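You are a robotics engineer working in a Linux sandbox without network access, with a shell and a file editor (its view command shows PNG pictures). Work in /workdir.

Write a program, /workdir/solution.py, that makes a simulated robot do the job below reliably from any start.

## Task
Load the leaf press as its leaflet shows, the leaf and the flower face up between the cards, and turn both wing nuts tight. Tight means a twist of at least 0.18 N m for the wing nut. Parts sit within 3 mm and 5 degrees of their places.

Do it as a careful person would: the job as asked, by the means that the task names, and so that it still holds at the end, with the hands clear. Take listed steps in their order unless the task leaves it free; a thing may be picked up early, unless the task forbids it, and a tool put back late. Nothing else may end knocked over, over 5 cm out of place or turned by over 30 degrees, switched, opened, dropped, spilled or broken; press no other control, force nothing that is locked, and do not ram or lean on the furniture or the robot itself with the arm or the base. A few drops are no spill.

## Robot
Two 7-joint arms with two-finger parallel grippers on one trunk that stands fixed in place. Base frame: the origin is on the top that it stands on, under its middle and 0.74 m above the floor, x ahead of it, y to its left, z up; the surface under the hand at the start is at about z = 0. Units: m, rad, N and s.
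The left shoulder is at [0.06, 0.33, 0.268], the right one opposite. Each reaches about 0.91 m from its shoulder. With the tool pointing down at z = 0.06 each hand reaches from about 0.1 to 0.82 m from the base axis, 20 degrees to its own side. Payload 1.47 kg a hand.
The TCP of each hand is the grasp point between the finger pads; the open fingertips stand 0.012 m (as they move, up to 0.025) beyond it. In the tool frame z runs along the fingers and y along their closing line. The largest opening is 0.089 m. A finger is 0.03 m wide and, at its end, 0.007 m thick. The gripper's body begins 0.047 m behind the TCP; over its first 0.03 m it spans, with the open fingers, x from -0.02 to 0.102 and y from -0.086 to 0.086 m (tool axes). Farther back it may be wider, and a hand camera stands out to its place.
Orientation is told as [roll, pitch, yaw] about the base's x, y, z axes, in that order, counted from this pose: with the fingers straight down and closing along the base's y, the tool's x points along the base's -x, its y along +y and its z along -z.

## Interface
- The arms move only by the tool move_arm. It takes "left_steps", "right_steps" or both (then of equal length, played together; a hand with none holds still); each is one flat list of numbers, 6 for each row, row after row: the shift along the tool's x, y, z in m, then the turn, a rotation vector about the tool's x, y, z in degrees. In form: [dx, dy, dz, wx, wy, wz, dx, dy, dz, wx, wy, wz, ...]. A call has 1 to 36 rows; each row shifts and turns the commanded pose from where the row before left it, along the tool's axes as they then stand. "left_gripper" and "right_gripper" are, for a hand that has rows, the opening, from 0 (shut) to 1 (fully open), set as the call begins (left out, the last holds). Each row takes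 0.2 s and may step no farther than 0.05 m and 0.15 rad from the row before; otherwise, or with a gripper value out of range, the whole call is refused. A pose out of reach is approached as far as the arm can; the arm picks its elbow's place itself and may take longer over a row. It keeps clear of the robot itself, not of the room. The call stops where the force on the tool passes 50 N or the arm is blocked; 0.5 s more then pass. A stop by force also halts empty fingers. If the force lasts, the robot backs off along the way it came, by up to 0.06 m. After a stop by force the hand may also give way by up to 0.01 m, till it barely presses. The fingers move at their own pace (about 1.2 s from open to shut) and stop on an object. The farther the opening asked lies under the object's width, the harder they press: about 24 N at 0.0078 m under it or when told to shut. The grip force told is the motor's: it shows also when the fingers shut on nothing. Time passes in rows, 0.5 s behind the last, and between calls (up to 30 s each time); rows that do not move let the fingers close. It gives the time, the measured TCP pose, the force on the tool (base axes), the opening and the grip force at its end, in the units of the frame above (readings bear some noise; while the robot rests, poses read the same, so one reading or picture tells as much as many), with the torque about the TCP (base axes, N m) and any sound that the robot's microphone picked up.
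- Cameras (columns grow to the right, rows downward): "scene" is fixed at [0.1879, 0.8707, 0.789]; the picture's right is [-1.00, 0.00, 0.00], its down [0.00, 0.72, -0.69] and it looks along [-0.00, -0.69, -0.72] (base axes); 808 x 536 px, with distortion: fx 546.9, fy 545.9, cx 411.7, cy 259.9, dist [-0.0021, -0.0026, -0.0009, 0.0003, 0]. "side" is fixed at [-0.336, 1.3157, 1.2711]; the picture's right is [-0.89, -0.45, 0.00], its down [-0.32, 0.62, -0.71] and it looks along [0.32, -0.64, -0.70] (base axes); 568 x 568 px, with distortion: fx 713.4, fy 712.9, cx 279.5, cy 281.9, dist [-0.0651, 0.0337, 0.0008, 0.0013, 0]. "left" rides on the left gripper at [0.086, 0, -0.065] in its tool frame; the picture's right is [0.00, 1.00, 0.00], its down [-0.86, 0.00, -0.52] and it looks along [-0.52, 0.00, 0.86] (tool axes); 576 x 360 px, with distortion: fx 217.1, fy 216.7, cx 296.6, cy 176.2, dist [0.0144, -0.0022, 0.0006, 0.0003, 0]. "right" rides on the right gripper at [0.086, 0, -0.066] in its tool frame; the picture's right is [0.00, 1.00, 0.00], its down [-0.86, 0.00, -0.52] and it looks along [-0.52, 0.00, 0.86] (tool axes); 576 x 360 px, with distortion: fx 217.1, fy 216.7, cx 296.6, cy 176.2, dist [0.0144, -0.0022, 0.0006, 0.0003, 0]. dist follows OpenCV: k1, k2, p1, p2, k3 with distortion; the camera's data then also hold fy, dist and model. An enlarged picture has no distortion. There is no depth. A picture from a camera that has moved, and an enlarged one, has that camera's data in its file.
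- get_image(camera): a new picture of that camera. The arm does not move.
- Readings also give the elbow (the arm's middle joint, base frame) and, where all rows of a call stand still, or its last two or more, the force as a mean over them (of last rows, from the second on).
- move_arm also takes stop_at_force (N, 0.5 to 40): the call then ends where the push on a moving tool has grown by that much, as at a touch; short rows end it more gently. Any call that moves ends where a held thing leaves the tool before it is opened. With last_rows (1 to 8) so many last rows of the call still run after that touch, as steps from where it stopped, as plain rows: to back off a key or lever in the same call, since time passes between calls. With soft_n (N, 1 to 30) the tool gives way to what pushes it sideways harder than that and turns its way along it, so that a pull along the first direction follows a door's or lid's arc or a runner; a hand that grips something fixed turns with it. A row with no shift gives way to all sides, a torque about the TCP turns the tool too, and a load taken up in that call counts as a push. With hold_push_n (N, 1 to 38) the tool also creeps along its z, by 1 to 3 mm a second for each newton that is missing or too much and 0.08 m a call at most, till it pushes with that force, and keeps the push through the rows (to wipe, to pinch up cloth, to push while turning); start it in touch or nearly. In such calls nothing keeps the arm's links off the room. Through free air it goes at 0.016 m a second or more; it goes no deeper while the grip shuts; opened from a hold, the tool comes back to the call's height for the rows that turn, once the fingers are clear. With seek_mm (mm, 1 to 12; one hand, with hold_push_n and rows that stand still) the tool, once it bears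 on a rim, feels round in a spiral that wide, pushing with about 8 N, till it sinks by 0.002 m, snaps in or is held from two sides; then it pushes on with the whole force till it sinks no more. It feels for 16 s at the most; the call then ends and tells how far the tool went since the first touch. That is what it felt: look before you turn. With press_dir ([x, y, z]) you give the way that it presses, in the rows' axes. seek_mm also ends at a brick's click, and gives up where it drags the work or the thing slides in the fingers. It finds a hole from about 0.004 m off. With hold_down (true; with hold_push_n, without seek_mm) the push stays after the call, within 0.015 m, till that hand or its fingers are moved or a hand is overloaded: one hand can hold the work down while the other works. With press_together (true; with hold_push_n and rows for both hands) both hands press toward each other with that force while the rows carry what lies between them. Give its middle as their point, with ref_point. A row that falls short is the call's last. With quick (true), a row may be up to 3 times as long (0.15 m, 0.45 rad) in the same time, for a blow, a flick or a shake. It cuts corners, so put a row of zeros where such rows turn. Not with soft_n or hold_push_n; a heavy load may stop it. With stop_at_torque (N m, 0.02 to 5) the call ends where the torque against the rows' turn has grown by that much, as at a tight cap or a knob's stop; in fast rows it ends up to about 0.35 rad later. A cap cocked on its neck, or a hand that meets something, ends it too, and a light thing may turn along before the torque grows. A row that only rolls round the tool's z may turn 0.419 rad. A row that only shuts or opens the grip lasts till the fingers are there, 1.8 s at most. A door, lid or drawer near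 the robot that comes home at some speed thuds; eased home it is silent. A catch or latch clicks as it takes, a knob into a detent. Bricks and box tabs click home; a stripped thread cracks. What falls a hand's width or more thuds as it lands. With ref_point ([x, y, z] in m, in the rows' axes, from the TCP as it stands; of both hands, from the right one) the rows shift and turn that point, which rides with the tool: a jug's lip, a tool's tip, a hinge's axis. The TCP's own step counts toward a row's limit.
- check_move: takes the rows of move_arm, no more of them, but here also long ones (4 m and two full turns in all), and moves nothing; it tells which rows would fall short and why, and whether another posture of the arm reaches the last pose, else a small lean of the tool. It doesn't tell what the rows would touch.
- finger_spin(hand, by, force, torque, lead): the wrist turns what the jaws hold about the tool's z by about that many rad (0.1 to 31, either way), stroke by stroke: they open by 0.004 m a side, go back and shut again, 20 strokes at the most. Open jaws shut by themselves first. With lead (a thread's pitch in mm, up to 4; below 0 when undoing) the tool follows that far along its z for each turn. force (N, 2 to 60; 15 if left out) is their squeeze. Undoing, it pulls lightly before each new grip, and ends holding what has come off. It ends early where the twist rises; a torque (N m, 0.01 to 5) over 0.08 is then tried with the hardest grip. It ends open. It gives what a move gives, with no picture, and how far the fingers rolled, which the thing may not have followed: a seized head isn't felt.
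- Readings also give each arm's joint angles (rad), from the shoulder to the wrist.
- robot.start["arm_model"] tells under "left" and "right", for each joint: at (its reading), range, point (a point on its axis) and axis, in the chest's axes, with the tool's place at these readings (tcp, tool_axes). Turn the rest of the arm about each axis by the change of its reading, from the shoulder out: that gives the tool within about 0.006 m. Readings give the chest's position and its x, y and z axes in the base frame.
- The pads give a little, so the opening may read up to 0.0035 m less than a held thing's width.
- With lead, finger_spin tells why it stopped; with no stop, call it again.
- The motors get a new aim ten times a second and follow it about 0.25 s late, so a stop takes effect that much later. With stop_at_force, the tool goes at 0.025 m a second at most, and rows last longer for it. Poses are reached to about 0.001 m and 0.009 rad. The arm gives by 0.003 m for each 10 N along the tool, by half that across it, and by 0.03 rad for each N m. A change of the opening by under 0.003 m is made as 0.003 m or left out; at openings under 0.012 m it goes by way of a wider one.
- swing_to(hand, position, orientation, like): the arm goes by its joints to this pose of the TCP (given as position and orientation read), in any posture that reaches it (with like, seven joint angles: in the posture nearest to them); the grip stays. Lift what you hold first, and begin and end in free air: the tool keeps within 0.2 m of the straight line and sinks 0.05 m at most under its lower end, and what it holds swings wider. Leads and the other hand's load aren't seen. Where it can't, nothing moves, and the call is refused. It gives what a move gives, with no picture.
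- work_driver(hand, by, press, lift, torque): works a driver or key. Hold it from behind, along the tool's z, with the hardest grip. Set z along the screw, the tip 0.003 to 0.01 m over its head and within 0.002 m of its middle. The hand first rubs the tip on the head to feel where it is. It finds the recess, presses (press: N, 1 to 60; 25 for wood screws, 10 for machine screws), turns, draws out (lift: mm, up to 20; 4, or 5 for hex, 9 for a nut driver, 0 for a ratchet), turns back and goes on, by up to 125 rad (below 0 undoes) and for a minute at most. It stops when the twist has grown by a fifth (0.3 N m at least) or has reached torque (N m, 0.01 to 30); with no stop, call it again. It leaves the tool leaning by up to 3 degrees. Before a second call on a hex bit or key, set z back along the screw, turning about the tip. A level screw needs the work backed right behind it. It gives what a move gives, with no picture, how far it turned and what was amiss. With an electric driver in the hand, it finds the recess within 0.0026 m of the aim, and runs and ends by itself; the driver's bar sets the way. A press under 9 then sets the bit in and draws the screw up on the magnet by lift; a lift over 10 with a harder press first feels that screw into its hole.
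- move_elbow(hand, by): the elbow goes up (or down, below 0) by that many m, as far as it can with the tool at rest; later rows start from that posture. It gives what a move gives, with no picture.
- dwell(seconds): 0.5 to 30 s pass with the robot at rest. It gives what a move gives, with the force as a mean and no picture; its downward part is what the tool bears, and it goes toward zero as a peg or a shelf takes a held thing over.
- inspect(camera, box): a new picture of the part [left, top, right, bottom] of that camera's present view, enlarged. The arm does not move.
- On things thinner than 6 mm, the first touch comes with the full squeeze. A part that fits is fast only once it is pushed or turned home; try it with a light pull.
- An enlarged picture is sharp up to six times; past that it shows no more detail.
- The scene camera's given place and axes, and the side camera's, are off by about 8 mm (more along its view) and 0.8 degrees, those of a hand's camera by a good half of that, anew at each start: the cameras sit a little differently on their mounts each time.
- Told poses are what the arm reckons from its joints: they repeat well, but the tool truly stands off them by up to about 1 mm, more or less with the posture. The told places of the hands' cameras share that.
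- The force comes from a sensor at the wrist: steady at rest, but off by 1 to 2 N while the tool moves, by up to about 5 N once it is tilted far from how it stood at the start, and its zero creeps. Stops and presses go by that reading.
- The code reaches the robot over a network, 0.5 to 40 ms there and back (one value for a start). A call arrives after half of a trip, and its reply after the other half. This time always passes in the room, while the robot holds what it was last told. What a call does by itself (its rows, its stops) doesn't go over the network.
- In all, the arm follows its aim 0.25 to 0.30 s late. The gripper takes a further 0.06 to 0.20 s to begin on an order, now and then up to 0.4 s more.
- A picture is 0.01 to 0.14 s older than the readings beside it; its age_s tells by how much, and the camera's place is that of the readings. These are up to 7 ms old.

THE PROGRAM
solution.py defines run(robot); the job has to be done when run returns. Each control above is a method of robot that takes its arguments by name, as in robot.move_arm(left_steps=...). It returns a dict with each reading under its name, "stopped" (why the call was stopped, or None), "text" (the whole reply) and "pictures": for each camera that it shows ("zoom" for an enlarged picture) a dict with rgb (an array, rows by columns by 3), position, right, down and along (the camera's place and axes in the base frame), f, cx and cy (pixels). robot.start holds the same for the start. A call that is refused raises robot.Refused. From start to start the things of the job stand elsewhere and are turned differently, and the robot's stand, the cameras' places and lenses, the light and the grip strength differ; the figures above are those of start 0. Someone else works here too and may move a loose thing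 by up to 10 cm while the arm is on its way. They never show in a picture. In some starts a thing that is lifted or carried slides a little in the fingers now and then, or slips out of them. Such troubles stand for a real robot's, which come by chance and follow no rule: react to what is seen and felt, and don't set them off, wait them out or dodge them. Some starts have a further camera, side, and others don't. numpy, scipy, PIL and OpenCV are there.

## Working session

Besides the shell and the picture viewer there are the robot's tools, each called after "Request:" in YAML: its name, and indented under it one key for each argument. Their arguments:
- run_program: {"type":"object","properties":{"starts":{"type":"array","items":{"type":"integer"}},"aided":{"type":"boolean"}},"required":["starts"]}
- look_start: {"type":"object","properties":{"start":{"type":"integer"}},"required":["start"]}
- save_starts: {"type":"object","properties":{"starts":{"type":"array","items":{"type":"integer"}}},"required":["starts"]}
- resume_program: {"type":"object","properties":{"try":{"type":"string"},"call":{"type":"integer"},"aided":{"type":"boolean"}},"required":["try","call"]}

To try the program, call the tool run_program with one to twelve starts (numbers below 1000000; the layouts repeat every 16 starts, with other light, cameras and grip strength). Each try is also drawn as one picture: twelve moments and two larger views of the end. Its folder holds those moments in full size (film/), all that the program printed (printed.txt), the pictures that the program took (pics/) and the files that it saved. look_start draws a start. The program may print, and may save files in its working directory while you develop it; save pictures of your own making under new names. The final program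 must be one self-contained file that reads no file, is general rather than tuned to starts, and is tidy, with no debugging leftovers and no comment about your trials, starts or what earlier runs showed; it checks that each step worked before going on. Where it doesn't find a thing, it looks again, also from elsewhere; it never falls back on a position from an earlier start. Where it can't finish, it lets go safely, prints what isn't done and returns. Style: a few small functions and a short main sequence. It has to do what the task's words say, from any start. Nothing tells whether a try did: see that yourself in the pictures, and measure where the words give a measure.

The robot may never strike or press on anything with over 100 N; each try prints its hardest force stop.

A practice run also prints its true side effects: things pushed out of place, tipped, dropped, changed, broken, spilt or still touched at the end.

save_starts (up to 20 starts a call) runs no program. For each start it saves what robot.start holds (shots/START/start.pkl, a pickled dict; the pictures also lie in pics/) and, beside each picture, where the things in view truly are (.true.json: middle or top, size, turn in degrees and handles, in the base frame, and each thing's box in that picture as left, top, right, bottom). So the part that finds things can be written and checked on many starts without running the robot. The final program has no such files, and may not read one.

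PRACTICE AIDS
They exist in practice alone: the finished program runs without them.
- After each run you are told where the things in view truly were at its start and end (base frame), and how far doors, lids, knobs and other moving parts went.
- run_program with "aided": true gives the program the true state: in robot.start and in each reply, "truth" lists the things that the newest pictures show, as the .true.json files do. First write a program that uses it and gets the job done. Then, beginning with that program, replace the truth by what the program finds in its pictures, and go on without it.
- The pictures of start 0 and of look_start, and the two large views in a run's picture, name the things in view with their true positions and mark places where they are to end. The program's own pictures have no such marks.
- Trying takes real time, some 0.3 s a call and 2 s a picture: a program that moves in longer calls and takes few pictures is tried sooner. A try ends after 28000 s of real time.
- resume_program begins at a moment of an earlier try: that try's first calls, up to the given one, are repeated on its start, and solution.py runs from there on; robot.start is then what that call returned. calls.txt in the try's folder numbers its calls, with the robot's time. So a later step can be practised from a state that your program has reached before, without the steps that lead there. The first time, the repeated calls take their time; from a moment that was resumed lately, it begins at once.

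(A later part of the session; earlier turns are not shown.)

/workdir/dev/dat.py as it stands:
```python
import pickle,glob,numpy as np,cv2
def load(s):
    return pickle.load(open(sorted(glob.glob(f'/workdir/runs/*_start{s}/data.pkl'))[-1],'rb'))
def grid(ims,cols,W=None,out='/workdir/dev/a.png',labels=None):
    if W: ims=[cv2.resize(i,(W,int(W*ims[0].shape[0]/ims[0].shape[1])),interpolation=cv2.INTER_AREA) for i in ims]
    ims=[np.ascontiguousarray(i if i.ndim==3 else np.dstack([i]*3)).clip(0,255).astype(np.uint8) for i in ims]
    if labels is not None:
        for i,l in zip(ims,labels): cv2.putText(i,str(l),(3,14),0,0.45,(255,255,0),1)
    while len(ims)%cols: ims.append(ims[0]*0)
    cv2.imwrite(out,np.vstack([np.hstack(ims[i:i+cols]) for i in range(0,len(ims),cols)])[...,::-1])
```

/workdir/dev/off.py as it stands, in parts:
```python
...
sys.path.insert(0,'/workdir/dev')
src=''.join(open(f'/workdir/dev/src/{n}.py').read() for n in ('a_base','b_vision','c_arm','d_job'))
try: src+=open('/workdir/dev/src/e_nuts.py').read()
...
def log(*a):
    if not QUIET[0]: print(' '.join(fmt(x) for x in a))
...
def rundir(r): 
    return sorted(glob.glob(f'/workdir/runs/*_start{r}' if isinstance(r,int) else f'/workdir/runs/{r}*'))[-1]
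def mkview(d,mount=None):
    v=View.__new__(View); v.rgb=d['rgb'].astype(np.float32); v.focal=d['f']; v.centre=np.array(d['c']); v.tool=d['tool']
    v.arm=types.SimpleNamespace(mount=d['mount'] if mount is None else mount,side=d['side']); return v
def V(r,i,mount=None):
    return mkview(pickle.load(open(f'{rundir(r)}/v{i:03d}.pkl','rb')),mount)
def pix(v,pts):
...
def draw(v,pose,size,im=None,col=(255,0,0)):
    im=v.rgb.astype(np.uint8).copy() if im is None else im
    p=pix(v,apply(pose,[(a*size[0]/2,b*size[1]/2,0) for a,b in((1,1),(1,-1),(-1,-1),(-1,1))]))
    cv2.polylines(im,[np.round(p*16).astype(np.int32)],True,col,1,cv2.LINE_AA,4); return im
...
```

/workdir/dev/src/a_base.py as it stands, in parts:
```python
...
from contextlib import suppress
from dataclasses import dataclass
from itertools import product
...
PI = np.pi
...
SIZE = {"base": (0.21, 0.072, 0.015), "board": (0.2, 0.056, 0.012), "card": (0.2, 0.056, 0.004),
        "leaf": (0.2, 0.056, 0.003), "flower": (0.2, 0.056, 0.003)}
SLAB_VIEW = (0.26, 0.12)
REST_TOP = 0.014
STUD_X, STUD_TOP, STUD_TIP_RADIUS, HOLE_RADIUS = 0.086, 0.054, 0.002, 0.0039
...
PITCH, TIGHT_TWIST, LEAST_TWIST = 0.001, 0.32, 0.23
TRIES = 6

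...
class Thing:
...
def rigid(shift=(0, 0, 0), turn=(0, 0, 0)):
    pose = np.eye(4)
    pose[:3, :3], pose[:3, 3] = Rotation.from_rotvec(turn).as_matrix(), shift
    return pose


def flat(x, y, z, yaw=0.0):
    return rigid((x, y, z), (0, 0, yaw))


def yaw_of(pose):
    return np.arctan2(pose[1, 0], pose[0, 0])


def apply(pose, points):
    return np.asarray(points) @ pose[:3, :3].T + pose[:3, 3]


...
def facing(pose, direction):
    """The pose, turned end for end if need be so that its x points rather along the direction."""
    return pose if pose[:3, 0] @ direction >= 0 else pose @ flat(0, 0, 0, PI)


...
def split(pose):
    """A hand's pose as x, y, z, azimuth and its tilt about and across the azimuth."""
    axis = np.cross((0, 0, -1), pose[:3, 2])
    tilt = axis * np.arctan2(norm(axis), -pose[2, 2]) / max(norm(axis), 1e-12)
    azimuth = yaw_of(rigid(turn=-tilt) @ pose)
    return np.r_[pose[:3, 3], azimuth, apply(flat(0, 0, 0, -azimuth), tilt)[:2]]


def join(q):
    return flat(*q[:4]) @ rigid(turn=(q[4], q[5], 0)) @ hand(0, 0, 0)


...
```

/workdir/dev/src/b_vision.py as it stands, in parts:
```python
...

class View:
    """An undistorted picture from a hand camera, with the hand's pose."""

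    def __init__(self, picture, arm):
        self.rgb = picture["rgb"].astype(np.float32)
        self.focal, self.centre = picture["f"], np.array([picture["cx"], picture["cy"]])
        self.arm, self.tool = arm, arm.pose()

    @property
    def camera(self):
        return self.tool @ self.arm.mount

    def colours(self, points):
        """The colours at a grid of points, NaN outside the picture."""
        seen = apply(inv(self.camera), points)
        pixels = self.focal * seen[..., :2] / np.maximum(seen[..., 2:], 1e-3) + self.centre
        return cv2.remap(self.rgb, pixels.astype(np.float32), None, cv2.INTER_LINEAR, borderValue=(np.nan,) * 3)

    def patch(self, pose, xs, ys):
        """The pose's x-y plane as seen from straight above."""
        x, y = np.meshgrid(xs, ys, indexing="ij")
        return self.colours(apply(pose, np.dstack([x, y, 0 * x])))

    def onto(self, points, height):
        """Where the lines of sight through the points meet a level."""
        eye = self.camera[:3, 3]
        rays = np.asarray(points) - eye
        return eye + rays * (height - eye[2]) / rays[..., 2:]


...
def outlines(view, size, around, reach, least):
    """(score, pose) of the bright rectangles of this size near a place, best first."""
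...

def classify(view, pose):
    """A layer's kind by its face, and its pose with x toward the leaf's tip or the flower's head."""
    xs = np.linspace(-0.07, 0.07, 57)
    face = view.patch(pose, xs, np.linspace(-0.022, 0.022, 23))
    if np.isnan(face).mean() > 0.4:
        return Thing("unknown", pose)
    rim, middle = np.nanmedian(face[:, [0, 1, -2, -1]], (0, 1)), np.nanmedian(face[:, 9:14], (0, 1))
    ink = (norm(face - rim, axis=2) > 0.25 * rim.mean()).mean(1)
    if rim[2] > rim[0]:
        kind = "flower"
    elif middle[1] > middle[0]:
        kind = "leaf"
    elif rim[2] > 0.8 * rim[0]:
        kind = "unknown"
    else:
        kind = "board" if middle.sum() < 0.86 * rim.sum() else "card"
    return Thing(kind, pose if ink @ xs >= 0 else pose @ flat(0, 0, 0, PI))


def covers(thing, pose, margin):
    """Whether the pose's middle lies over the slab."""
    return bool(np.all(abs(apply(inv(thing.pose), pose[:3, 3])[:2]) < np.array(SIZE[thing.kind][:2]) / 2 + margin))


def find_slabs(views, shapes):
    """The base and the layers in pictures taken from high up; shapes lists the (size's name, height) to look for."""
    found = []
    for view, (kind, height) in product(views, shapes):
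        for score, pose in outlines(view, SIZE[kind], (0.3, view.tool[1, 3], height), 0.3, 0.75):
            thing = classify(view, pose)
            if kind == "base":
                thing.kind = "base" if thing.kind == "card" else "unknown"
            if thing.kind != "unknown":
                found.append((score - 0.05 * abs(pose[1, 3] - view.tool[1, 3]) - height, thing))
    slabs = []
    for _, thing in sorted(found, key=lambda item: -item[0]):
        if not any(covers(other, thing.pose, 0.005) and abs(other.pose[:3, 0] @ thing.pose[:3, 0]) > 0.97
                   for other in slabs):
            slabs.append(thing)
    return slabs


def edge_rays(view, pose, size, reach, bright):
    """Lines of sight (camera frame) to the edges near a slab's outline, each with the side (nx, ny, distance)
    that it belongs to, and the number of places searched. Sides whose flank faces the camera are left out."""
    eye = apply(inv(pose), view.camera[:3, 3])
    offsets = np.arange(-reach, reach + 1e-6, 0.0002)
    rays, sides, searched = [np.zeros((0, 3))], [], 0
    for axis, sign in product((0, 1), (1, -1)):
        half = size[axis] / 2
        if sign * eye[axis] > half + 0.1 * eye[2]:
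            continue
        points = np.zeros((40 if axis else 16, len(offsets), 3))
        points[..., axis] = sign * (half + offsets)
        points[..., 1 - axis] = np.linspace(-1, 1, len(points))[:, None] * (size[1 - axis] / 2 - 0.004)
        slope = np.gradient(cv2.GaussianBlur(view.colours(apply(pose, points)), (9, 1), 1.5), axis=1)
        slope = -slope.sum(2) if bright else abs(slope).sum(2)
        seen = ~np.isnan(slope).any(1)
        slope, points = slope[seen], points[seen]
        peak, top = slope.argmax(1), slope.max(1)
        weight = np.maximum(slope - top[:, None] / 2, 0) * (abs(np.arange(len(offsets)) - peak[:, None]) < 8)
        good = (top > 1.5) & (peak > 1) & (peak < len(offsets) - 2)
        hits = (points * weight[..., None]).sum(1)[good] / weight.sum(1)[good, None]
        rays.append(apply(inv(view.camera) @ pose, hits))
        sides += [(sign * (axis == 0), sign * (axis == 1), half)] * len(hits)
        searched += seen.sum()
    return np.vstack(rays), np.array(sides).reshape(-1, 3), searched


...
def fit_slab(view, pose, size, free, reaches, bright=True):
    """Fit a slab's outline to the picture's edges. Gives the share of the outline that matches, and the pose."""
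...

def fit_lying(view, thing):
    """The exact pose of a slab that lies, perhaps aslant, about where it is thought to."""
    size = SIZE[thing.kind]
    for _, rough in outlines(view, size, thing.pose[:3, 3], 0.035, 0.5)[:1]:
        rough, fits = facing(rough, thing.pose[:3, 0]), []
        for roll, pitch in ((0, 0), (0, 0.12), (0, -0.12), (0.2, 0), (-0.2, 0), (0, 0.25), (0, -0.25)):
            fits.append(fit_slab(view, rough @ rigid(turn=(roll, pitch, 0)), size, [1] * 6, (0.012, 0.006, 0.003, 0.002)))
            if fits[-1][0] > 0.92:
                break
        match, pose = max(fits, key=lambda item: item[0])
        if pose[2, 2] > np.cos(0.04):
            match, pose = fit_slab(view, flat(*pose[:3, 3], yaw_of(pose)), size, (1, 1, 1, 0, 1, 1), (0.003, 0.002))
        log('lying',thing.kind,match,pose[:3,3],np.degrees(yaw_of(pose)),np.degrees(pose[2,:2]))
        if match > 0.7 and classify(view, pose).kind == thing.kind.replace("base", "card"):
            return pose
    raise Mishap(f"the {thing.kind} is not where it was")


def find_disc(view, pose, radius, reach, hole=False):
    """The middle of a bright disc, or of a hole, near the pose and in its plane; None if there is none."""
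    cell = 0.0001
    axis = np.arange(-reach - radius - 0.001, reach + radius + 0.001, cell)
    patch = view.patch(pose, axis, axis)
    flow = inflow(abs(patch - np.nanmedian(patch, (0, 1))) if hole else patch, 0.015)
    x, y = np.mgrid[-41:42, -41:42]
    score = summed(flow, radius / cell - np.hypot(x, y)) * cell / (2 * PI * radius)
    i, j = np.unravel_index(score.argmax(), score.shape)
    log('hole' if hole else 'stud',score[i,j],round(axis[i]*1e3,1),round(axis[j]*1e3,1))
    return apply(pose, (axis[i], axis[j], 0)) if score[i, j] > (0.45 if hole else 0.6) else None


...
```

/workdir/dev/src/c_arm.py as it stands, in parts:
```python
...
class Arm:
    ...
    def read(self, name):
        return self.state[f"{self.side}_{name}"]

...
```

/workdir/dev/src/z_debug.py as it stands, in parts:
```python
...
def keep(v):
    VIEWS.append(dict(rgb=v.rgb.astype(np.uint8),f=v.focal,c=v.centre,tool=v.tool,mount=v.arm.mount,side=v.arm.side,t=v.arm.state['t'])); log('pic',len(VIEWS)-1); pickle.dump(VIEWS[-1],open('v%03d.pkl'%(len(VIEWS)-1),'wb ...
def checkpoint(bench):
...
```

View /workdir/dev/a.png

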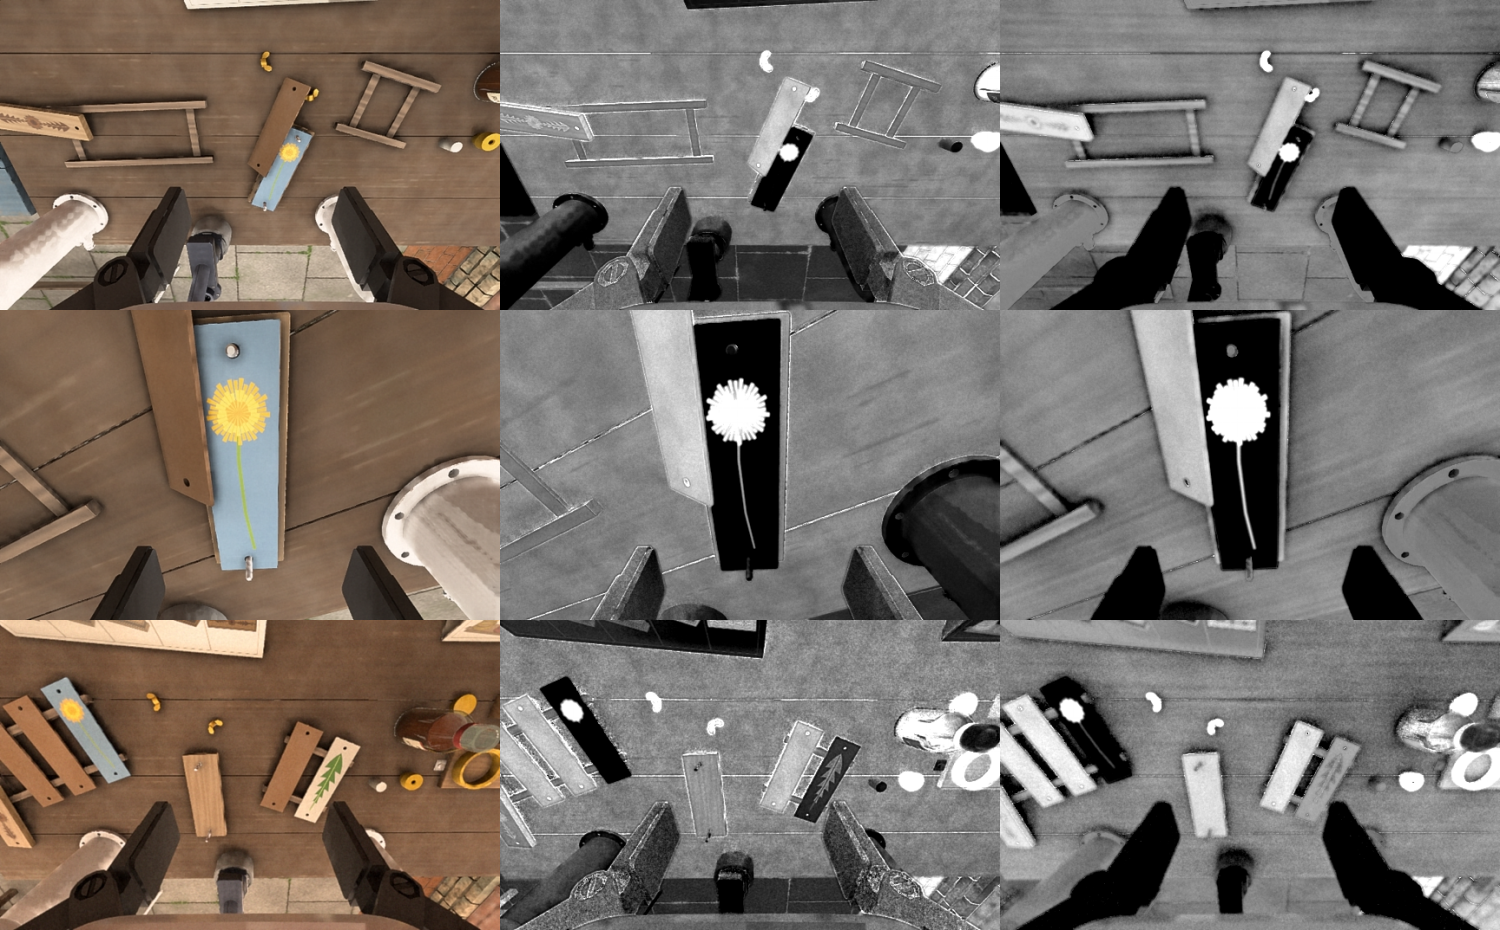

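```bash
cd /workdir; cp -r dev/src dev/src_030; python - <<'E'
def sub(p, old, new):
    s=open(p).read(); assert s.count(old)==1, (p, old[:60], s.count(old)); open(p,'w').write(s.replace(old,new))
def between(p, a, b, new):
    s=open(p).read(); i=s.index(a); j=s.index(b,i); open(p,'w').write(s[:i]+new+s[j:])
A,B,C,D,N=[f'dev/src/{n}.py' for n in ('a_base','b_vision','c_arm','d_job','e_nuts')]
sub(A,'from dataclasses','from copy import copy\nfrom dataclasses')
sub(A,'TRIES = 6','TRIES = 12')
sub(B,'''    def onto(self, points, height):''','''    def shadings(self, kind):
        """The view itself and, for a card, one shaded by warmth of colour, where it outshines all it may lie on."""
        yield self
        if kind == "card":
            warmth = np.log(self.rgb + 10) @ np.float32((1, 0, -1))
            warm = copy(self)
            warm.rgb = np.dstack([110 * np.exp(2 * np.clip(warmth - np.median(warmth), -0.2, 0.2))] * 3)
            yield warm

    def onto(self, points, height):''')
between(B,'def find_slabs','def edge_rays','''def find_slabs(views, shapes, least=0.75):
    """The base and the layers in pictures taken from high up; shapes lists the (size's name, height) to look for."""
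    found = []
    for view, (kind, height) in product(views, shapes):
        for shading in view.shadings(kind):
            for score, pose in outlines(shading, SIZE[kind], (0.3, view.tool[1, 3], height), 0.3, least):
                thing = classify(view, pose)
                if kind == "base":
                    thing.kind = "base" if thing.kind == "card" else "unknown"
                if thing.kind != "unknown" and (shading is view or thing.kind == "card"):
                    found.append((score - 0.05 * abs(pose[1, 3] - view.tool[1, 3]) - height, thing))
    slabs = []
    for _, thing in sorted(found, key=lambda item: -item[0]):
        if not any(covers(other, thing.pose, 0.005) and abs(other.pose[:3, 0] @ thing.pose[:3, 0]) > 0.97
                   for other in slabs):
            slabs.append(thing); thing.score = _
    return slabs


''')
between(B,'def fit_lying','def find_disc','''def slab_corners(kind):
    return np.array(list(product((-0.5, 0.5), (-0.5, 0.5), (0, -1)))) * SIZE[kind]


def lying_fits(view, thing):
    """(match, pose) for a slab about where it is thought to lie, from ever steeper first guesses."""
    length, width, _ = SIZE[thing.kind]
    for roll in (0, 0.3, 0.65, 0.95):
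        for shading in view.shadings(thing.kind):
            for _, rough in outlines(shading, (length, width * np.cos(roll)), thing.pose[:3, 3], 0.04, 0.45)[:2]:
                for side, pitch in product((1, -1) if roll else (1,), (0, 0.15, -0.15)):
                    pose = facing(rough, thing.pose[:3, 0]) @ rigid(turn=(side * roll, pitch, 0))
                    match, pose = fit_slab(shading, pose, (length, width), [1] * 6, (0.012, 0.006, 0.003, 0.002))
                    if pose[2, 2] > np.cos(0.04):
                        match, pose = fit_slab(shading, flat(*pose[:3, 3], yaw_of(pose)), (length, width),
                                               (1, 1, 1, 0, 1, 1), (0.003, 0.002))
                    if (-0.006 < apply(pose, slab_corners(thing.kind))[:, 2].min() < STUD_TOP + 0.005
                            and classify(view, pose).kind == thing.kind.replace("base", "card")):
                        yield match, pose


def fit_lying(view, thing):
    """The exact pose of a slab that lies, perhaps aslant, about where it is thought to; None if there is none."""
    best, found = 0.7, None
    for match, pose in lying_fits(view, thing):
        if match > best:
            best, found = match, pose
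        if match > 0.92:
            break
    log('lying',thing.kind,best,*(() if found is None else (found[:3,3],np.degrees(yaw_of(found)),np.degrees(found[2,:2]))))
    return found


''')
E
cat > dev/t21.py <<'E'
from off import *
import time
for ids in (range(55,61),range(63,69),range(71,77)):
    views=[V('030_start53',i) for i in ids]; t=time.time()
    sl=find_slabs(views,[("card",0.017),("card",0.029),("card",0.045)],0.6)
    print(round(time.time()-t,1),[(s.kind,round(s.score,2),*np.round(s.pose[:3,3]*1e3).astype(int).tolist(),int(np.degrees(yaw_of(s.pose)))) for s in sl])
ims=[]
for i in (61,69,77,58):
    v=V('030_start53',i); t=time.time(); p=fit_lying(v,Thing('card',flat(0.275,-0.15,0.017,-0.4))); print(time.time()-t)
    ims.append(draw(v,p,SIZE['card']) if p is not None else v.rgb)
grid(ims,2,700)
E
cd dev; python t21.py
```

```text
7.7 [('board', np.float64(0.91), 303, 327, 17, 81), ('flower', np.float64(0.85), 185, -170, 17, -24), ('card', np.float64(0.75), 285, -155, 17, 156), ('board', np.float64(0.73), 310, 108, 29, 89), ('card', np.float64(0.65), 85, 422, 29, 180), ('board', np.float64(0.65), 248, 132, 45, 89), ('board', np.float64(0.65), 28, -328, 17, -33), ('flower', np.float64(0.64), 300, 487, 17, 0), ('card', np.float64(0.64), 458, -262, 17, -90), ('card', np.float64(0.63), 393, 137, 17, -90), ('board', np.float64(0.63), 305, 217, 17, -87), ('card', np.float64(0.61), 390, 349, 45, -90), ('leaf', np.float64(0.61), 375, 652, 29, 0), ('card', np.float64(0.6), 285, 217, 29, 78), ('leaf', np.float64(0.59), 320, 689, 45, 176), ('flower', np.float64(0.56), 303, 572, 45, 89), ('card', np.float64(0.56), 173, 63, 45, -90)]
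7.4 [('board', np.float64(0.92), 300, 328, 17, 81), ('flower', np.float64(0.83), 183, -172, 17, -21), ('board', np.float64(0.8), 313, 108, 29, 89), ('card', np.float64(0.74), 283, -152, 17, -24), ('card', np.float64(0.7), 105, 435, 45, 180), ('leaf', np.float64(0.69), 313, 637, 17, 180), ('board', np.float64(0.67), 253, 103, 45, -90), ('leaf', np.float64(0.67), 315, 590, 17, 180), ('flower', np.float64(0.64), 360, 490, 17, 180), ('card', np.float64(0.63), 395, 50, 45, 89), ('card', np.float64(0.63), 460, -287, 17, -90), ('card', np.float64(0.62), 283, 220, 17, 78), ('flower', np.float64(0.6), 303, 535, 29, 92), ('leaf', np.float64(0.6), 110, 468, 17, -3), ('card', np.float64(0.6), 395, 160, 45, -90), ('card', np.float64(0.59), 310, 218, 29, 92), ('card', np.float64(0.56), 313, -30, 29, 89), ('card', np.float64(0.56), 178, 123, 45, 89), ('card', np.float64(0.55), 395, 360, 45, -90), ('card', np.float64(0.55), 475, -708, 45, -90)]
7.3 [('board', np.float64(0.91), 303, 327, 17, 81), ('flower', np.float64(0.91), 183, -168, 17, -24), ('board', np.float64(0.83), 310, 115, 17, 89), ('leaf', np.float64(0.73), 305, 675, 29, 180), ('leaf', np.float64(0.71), 300, 610, 17, 180), ('board', np.float64(0.7), 15, -420, 29, 27), ('card', np.float64(0.68), 463, -285, 17, -90), ('card', np.float64(0.67), 398, 40, 29, 89), ('card', np.float64(0.66), 70, 415, 17, 0), ('card', np.float64(0.65), 398, 318, 29, -90), ('card', np.float64(0.64), 395, 148, 17, -90), ('card', np.float64(0.64), 290, -147, 29, 153), ('board', np.float64(0.64), 255, 110, 45, -90), ('card', np.float64(0.62), 290, 220, 29, 81), ('leaf', np.float64(0.62), 303, 562, 17, 180), ('flower', np.float64(0.61), 303, 495, 17, 0), ('card', np.float64(0.6), 315, -7, 29, 89), ('flower', np.float64(0.59), 298, 567, 17, 92), ('card', np.float64(0.59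), 93, 242, 29, 18), ('card', np.float64(0.59), 168, 90, 29, 89), ('card', np.float64(0.58), 158, -208, 17, -24), ('card', np.float64(0.58), 393, -740, 17, -93)]
lying card 0.7
0.6401193141937256
lying card 0.7
1.2742514610290527
lying card 0.7
0.6492655277252197
lying card 0.8889 [ 0.2881 -0.1532  0.0182] -22.7 [  0.2689 -35.811 ]
1.4199039936065674
```

```bash
cd /workdir/dev; cat > t22.py <<'E'
from off import *
for name in ('030_start53','030_start48','029_start34'):
    n=len(glob.glob(rundir(name)+'/v*.pkl')); out={'left':[],'right':[]}
    for i in range(0,min(n,70)):
        v=V(name,i); L=np.log(v.rgb[::3,::3]+10); b=L.mean(2); w=L[...,0]-L[...,2]
        H,xe,ye=np.histogram2d(b.ravel(),w.ravel(),(np.arange(3,6,.04),np.arange(-.5,1,.02))); H=cv2.GaussianBlur(H,None,1.5); a,c=np.unravel_index(H.argmax(),H.shape)
        out[v.arm.side].append('%s%.2f/%.2f'%('W' if v.focal<600 else '',xe[a],ye[c]))
    for k,l in out.items(): print(name,k,' '.join(l[:36]))
print(V('030_start53',0).focal,V('030_start53',0).rgb.shape,V('030_start53',61).focal)
E
python t22.py
```

```text
030_start53 left W4.60/0.34 W4.64/0.34 W4.60/0.34 W4.64/0.32 W4.60/0.34 W4.68/0.32 W4.64/0.32 W4.60/0.34 W4.64/0.34 W4.64/0.34 W4.60/0.34 W4.68/0.34 W4.64/0.34 W4.68/0.34 W4.52/0.34 W4.64/0.34 W4.64/0.34 W4.60/0.34
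030_start53 right W4.60/0.42 W4.68/0.40 W4.52/0.42 W4.64/0.42 W4.64/0.40 W4.72/0.40 W4.64/0.42 W4.64/0.40 W4.68/0.40 W4.60/0.42 5.16/0.50 W4.60/0.42 W4.64/0.42 W4.56/0.42 4.88/0.56 W4.68/0.42 4.84/0.56 W4.52/0.42 W4.56/0.42 W4.64/0.42 5.36/0.18 W4.56/0.42 5.32/0.18 W4.68/0.40 W4.60/0.42 W4.60/0.40 W4.60/0.40 W4.56/0.42 5.36/0.16 W4.56/0.40 W4.60/0.42 W4.56/0.42 4.84/0.54 W4.56/0.42 4.84/0.54 W4.64/0.42
030_start48 left W4.48/0.32 W4.52/0.30 W4.60/0.30 W4.36/0.32 W4.48/0.32 W4.48/0.32 W4.52/0.32 W4.56/0.32 W4.52/0.32 W4.64/0.30 W4.68/0.30 W4.48/0.30 W4.60/0.32 W4.64/0.30 5.24/0.10 W4.56/0.32 W4.56/0.32 W4.60/0.30 4.68/0.46 W4.68/0.30 4.68/0.46 W4.56/0.30 W4.52/0.32 W4.60/0.32 5.00/-0.30 W4.56/0.30 5.04/-0.30 W4.40/0.32 W4.52/0.32 W4.52/0.30 4.68/0.46 W4.56/0.30 4.64/0.46 W4.48/0.32 W4.56/0.32 W4.52/0.30
030_start48 right W4.56/0.58 W4.56/0.58 W4.56/0.56 W4.48/0.58 W4.48/0.58 W4.52/0.58 W4.52/0.58 W4.48/0.58 W4.40/0.58 W4.56/0.58 W4.48/0.58 W4.52/0.58 W4.52/0.58 W4.60/0.56 4.96/0.66 W4.52/0.58 W4.48/0.58 W4.52/0.58 4.72/0.72 W4.56/0.56 4.68/0.72 W4.52/0.58 W4.48/0.58 W4.60/0.56 5.32/0.36 W4.56/0.58 W4.44/0.58 W4.52/0.56 W4.56/0.58 4.68/0.72
029_start34 left W4.52/0.40 W4.56/0.40 W4.52/0.40 W4.52/0.40 W4.64/0.40 W4.68/0.40 W4.56/0.40 W4.52/0.40 W4.60/0.40 W4.52/0.42 4.76/0.56 W4.56/0.40 W4.52/0.42 W4.56/0.42 5.04/0.50 W4.60/0.40 W4.56/0.40 W5.00/0.46 W4.44/0.42 W4.44/0.42 W4.60/0.40 W4.56/0.40 W4.48/0.42
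029_start34 right W4.56/0.52 W4.56/0.50 W4.48/0.52 W4.64/0.50 W4.60/0.50 W4.60/0.50 W4.60/0.50 W4.64/0.50 W4.52/0.52 W4.52/0.52 W4.64/0.52 5.04/0.60 W4.60/0.52 W4.56/0.52 W4.72/0.50 4.80/0.66 W4.56/0.52 4.84/0.66 W4.44/0.52 W4.56/0.52 W4.60/0.52 5.36/0.30 W4.60/0.52 5.16/0.30 W4.64/0.50 W4.60/0.52 W4.68/0.52 4.76/0.66 W4.56/0.52 4.68/0.66 W4.60/0.50 W4.52/0.52 W4.56/0.52 5.12/-0.10 W4.56/0.52 5.08/-0.10
217.7 (358, 576, 3) 275.1
```

```bash
cd /workdir; cat > dev/ed.py <<'E'
def sub(p, old, new):
    s=open(p).read(); assert s.count(old)==1, (p, old[:60], s.count(old)); open(p,'w').write(s.replace(old,new))
def between(p, a, b, new):
    s=open(p).read(); i=s.index(a); j=s.index(b,i) if b else len(s); open(p,'w').write(s[:i]+new+s[j:])
A,B,C,D,N,F,Z=[f'/workdir/dev/src/{n}.py' for n in ('a_base','b_vision','c_arm','d_job','e_nuts','f_main','z_debug')]
E
cd dev; python - <<'E'
from ed import *
sub(A,'SLAB_VIEW =','''# brightness and warmth of colour against the table's, as tones() gives them; the base and the board are one wood
TONES = {"card": (0.22, 0.14), "base": (0.5, 0.055), "leaf": (0.75, -0.23), "flower": (0.55, -0.6),
         "table": (0, 0.01), "rest": (0.2, -0.03), "grey": (0, -0.25), "white": (0.9, -0.33), "blue": (-0.1, -0.6)}
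SLAB_VIEW =''')
sub(B,'''class View:''','''def tones(colours):
    """Brightness and warmth of colours, both logarithmic."""
    return np.log(colours + 10) @ np.float32([(1 / 3, 1), (1 / 3, 0), (1 / 3, -1)])


class View:''')
between(B,'            warmth = np.log(self.rgb + 10)','            yield warm','''            warmth = tones(self.rgb)[..., 1] - self.arm.table_tone[1]
            warm = copy(self)
            warm.rgb = np.dstack([110 * np.exp(2 * np.clip(warmth, -0.05, 0.18))] * 3)
''')
between(B,'def classify','def covers','''def classify(view, pose):
    """A slab's kind by its face, and its pose with x toward the leaf's tip or the flower's head."""
    xs = np.linspace(-0.07, 0.07, 57)
    face = view.patch(pose, xs, np.linspace(-0.022, 0.022, 23))
    if np.isnan(face).mean() > 0.4:
        return Thing("unknown", pose)
    rim = face[:, [0, 1, -2, -1]]
    seen = tones(rim[np.isfinite(rim).all(2)]) - view.arm.table_tone
    votes = norm((seen[:, None] - np.array(list(TONES.values()))) * (1, 4), axis=2).argmin(1)
    kind = list(TONES)[np.bincount(votes).argmax()]
    if kind not in SIZE or np.bincount(votes).max() < 0.6 * len(votes):
        return Thing("unknown", pose)
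    rim, middle = np.nanmedian(rim, (0, 1)), np.nanmedian(face[:, 9:14], (0, 1))
    if kind == "base" and middle.sum() < 0.86 * rim.sum():
        kind = "board"
    if kind == "leaf" and middle[1] < middle[0]:
        kind = "unknown"
    ink = (norm(face - rim, axis=2) > 0.25 * rim.mean()).mean(1)
    return Thing(kind, pose if ink @ xs >= 0 else pose @ flat(0, 0, 0, PI))


''')
between(B,'                if kind == "base":\n                    thing.kind','                    found.append','''                if thing.kind != "unknown" and (thing.kind == "base") == (kind == "base"):
''')
sub(B,'''        if not any(covers(other, thing.pose, 0.005) and abs(other.pose[:3, 0] @ thing.pose[:3, 0]) > 0.97
                   for other in slabs):''','''        if not any(other.kind == thing.kind and covers(other, thing.pose, 0.005)
                   and abs(other.pose[:3, 0] @ thing.pose[:3, 0]) > 0.97 for other in slabs):''')
sub(B,'''classify(view, pose).kind == thing.kind.replace("base", "card")):''','''classify(view, pose).kind == thing.kind):''')
sub(B,'def find_slabs','''def table_tone(views):
    xs, ys = np.linspace(0.15, 0.45, 40), np.linspace(-0.3, 0.3, 80)
    return np.nanmedian([tones(view.patch(flat(0, view.tool[1, 3], 0), xs, ys)) for view in views], (0, 1, 2))


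def find_slabs''')
s=open('off.py').read()
s=s.replace("def V(r,i,mount=None):\n    return mkview(pickle.load(open(f'{rundir(r)}/v{i:03d}.pkl','rb')),mount)",
"""import functools
def V0(r,i,mount=None):
    return mkview(pickle.load(open(f'{rundir(r)}/v{i:03d}.pkl','rb')),mount)
@functools.lru_cache(None)
def tone_of(r,side):
    return table_tone([V0(r,i+3*(side=='right')) for i in range(3)])
def V(r,i,mount=None):
    v=V0(r,i,mount); d=pickle.load(open(f'{rundir(r)}/v{i:03d}.pkl','rb'))
    v.arm.table_tone=d['tone'] if d.get('tone') is not None else tone_of(r,v.arm.side); return v""")
open('off.py','w').write(s)
sub(Z,"side=v.arm.side,","side=v.arm.side,tone=v.arm.table_tone,")
E
cat > t21.py <<'E'
from off import *
import time,re
def surveys(name):
    L=open(rundir(name)+'/log.txt').read().split('\n'); pics=[]; first=True
    for l in L:
        if l.startswith('pic'): pics.append(int(l.split()[1]))
        if l.startswith('survey'):
            yield (pics[:6] if first else pics[-6:]); first=False
if __name__=='__main__':
  for name in sys.argv[1:]:
    cp=pickle.load(open(rundir(name)+'/cp_0_0.pkl','rb')); M={a['side']:a['mount'] for a in cp['arms']}
    for ids in list(surveys(name))[:4]:
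        views=[V(name,i) for i in ids]; t=time.time()
        for v in views: v.arm.mount=M[v.arm.side]
        sl=find_slabs(views,[("card",0.017),("base",0.015),("card",0.045)],0.55)
        print(name,ids[0],' '.join('%s %.2f(%d,%d,%d)'%(s.kind,s.score,*s.pose[:2,3]*1e3,np.degrees(yaw_of(s.pose))) for s in sl))
E
(python t21.py 030_start53 030_start48 030_start58 029_start32 > /tmp/a.txt & python t21.py 030_start50 030_start52 030_start54 029_start37 029_start42 > /tmp/b.txt; wait); cat /tmp/a.txt /tmp/b.txt
```

```text
030_start53 0 leaf 0.95(315,-414,-15) flower 0.95(275,17,3) base 0.94(192,-167,158) card 0.92(337,-329,165) board 0.92(300,328,81) card 0.92(267,189,3) card 0.90(270,104,3) flower 0.63(302,493,0) card 0.61(222,589,0) leaf 0.59(110,458,-3) card 0.54(357,837,180) flower 0.51(175,827,-39)
030_start53 33 flower 0.94(275,17,3) card 0.92(267,190,3) board 0.92(300,327,81) card 0.90(272,97,3) leaf 0.79(215,-182,-24) leaf 0.62(302,562,180) flower 0.54(255,495,180) flower 0.53(557,589,92)
030_start53 55 board 0.91(302,326,81) flower 0.85(185,-170,-24) card 0.74(285,-154,156) flower 0.64(300,487,0) leaf 0.60(360,656,180) leaf 0.59(325,704,180)
030_start53 63 board 0.92(300,327,81) flower 0.83(182,-172,-21) card 0.73(282,-152,-24) flower 0.64(302,490,0) leaf 0.60(112,457,-3) card 0.59(222,589,0) card 0.54(357,839,180) flower 0.52(175,829,-39)
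030_start48 0 leaf 0.95(255,-207,-21) base 0.95(215,57,3) flower 0.95(360,272,20) card 0.93(285,-127,158) card 0.92(300,432,20) card 0.92(327,352,20) board 0.84(175,524,174) flower 0.67(225,692,180)
030_start48 19 leaf 0.96(255,-207,-21) base 0.96(215,57,-21) flower 0.95(360,272,20) card 0.92(285,-125,158) card 0.92(327,352,20) card 0.91(300,434,20) board 0.81(172,522,-9) leaf 0.72(302,914,180) flower 0.62(302,687,0) base 0.61(157,537,-9) flower 0.55(437,684,-3) card 0.54(200,784,0) leaf 0.54(92,677,0)
030_start48 60 board 0.95(285,257,-3) card 0.87(202,49,158) flower 0.64(300,690,0)
030_start58 0 flower 0.95(227,-25,6) leaf 0.94(275,-480,-12) base 0.94(165,-182,11) board 0.93(365,310,101) card 0.92(290,-395,167) card 0.91(217,62,6) card 0.90(207,147,6) leaf 0.72(250,569,180) card 0.66(257,809,174) flower 0.63(252,445,0) leaf 0.55(252,524,180)
029_start32 0 base 0.95(215,55,3) leaf 0.95(255,-209,-21) flower 0.95(360,272,20) card 0.92(285,-127,158) card 0.91(297,432,20) card 0.91(327,352,20) board 0.86(172,527,-9) flower 0.65(225,697,180)
029_start32 67 board 0.89(100,12,-117) leaf 0.71(305,917,0) flower 0.65(302,687,0) card 0.58(200,790,-3) card 0.54(95,27,59) leaf 0.53(92,680,0)
029_start32 75 board 0.91(100,15,-117) flower 0.63(300,692,0)
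029_start32 83 board 0.91(100,15,-117) flower 0.66(225,697,180) card 0.57(87,12,63)
030_start50 0 board 0.95(370,347,-42) leaf 0.95(365,-440,-9) flower 0.95(252,18,-6) base 0.94(257,-195,15) card 0.92(380,-355,171) card 0.90(275,187,174) card 0.89(260,102,174) flower 0.63(302,492,0) leaf 0.62(300,589,176) card 0.58(360,839,180) leaf 0.58(82,472,-3) card 0.56(222,592,-3)
030_start50 19 leaf 0.96(362,-440,-9) board 0.95(370,349,-42) base 0.95(242,-167,-9) flower 0.95(252,15,-6) card 0.92(377,-355,171) card 0.90(262,105,174) card 0.90(270,187,174) leaf 0.70(300,654,180) leaf 0.69(302,609,180) flower 0.61(305,497,0) leaf 0.60(302,561,180) board 0.59(260,-149,167) card 0.51(362,844,-174) flower 0.50(487,489,180)
030_start50 58 board 0.95(285,157,-36) card 0.87(235,-170,171) flower 0.64(300,490,0) leaf 0.60(377,689,0) leaf 0.59(375,644,0) card 0.56(227,664,89)
030_start52 0 board 0.95(390,602,-45) leaf 0.95(235,-154,6) flower 0.95(250,385,-9) base 0.94(230,155,165) card 0.92(227,-69,6) card 0.90(262,472,171) card 0.90(277,555,171) flower 0.64(302,790,0)
030_start52 64 board 0.92(222,142,-6) flower 0.60(170,792,-3)
030_start54 0 base 0.96(232,59,6) leaf 0.95(225,-198,15) board 0.95(242,519,113) flower 0.94(317,209,-3) card 0.92(322,382,176) card 0.91(202,-115,15) card 0.91(320,294,176) flower 0.64(227,694,180)
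030_start54 62 board 0.91(230,67,3) leaf 0.68(305,917,0) flower 0.64(305,686,0) leaf 0.60(315,822,0) leaf 0.55(95,679,0)
030_start54 70 board 0.91(230,67,3) flower 0.63(302,692,0)
030_start54 78 board 0.92(230,67,3) flower 0.65(302,695,0) flower 0.59(157,695,0)
029_start37 0 leaf 0.96(317,-414,-15) flower 0.95(275,17,3) base 0.95(192,-165,158) card 0.92(340,-329,165) card 0.92(265,190,3) board 0.92(300,327,81) card 0.91(270,105,3) flower 0.64(302,492,0) leaf 0.61(300,587,176) card 0.58(222,590,-3) card 0.54(355,837,180) card 0.54(310,335,81)
029_start42 0 leaf 0.95(275,-480,-12) flower 0.95(227,-22,6) board 0.94(365,309,101) card 0.92(217,62,6) base 0.92(165,-180,9) card 0.91(290,-395,167) card 0.90(207,147,6) leaf 0.72(250,570,180) flower 0.65(255,444,0) leaf 0.63(250,522,180) card 0.59(270,792,171)
```

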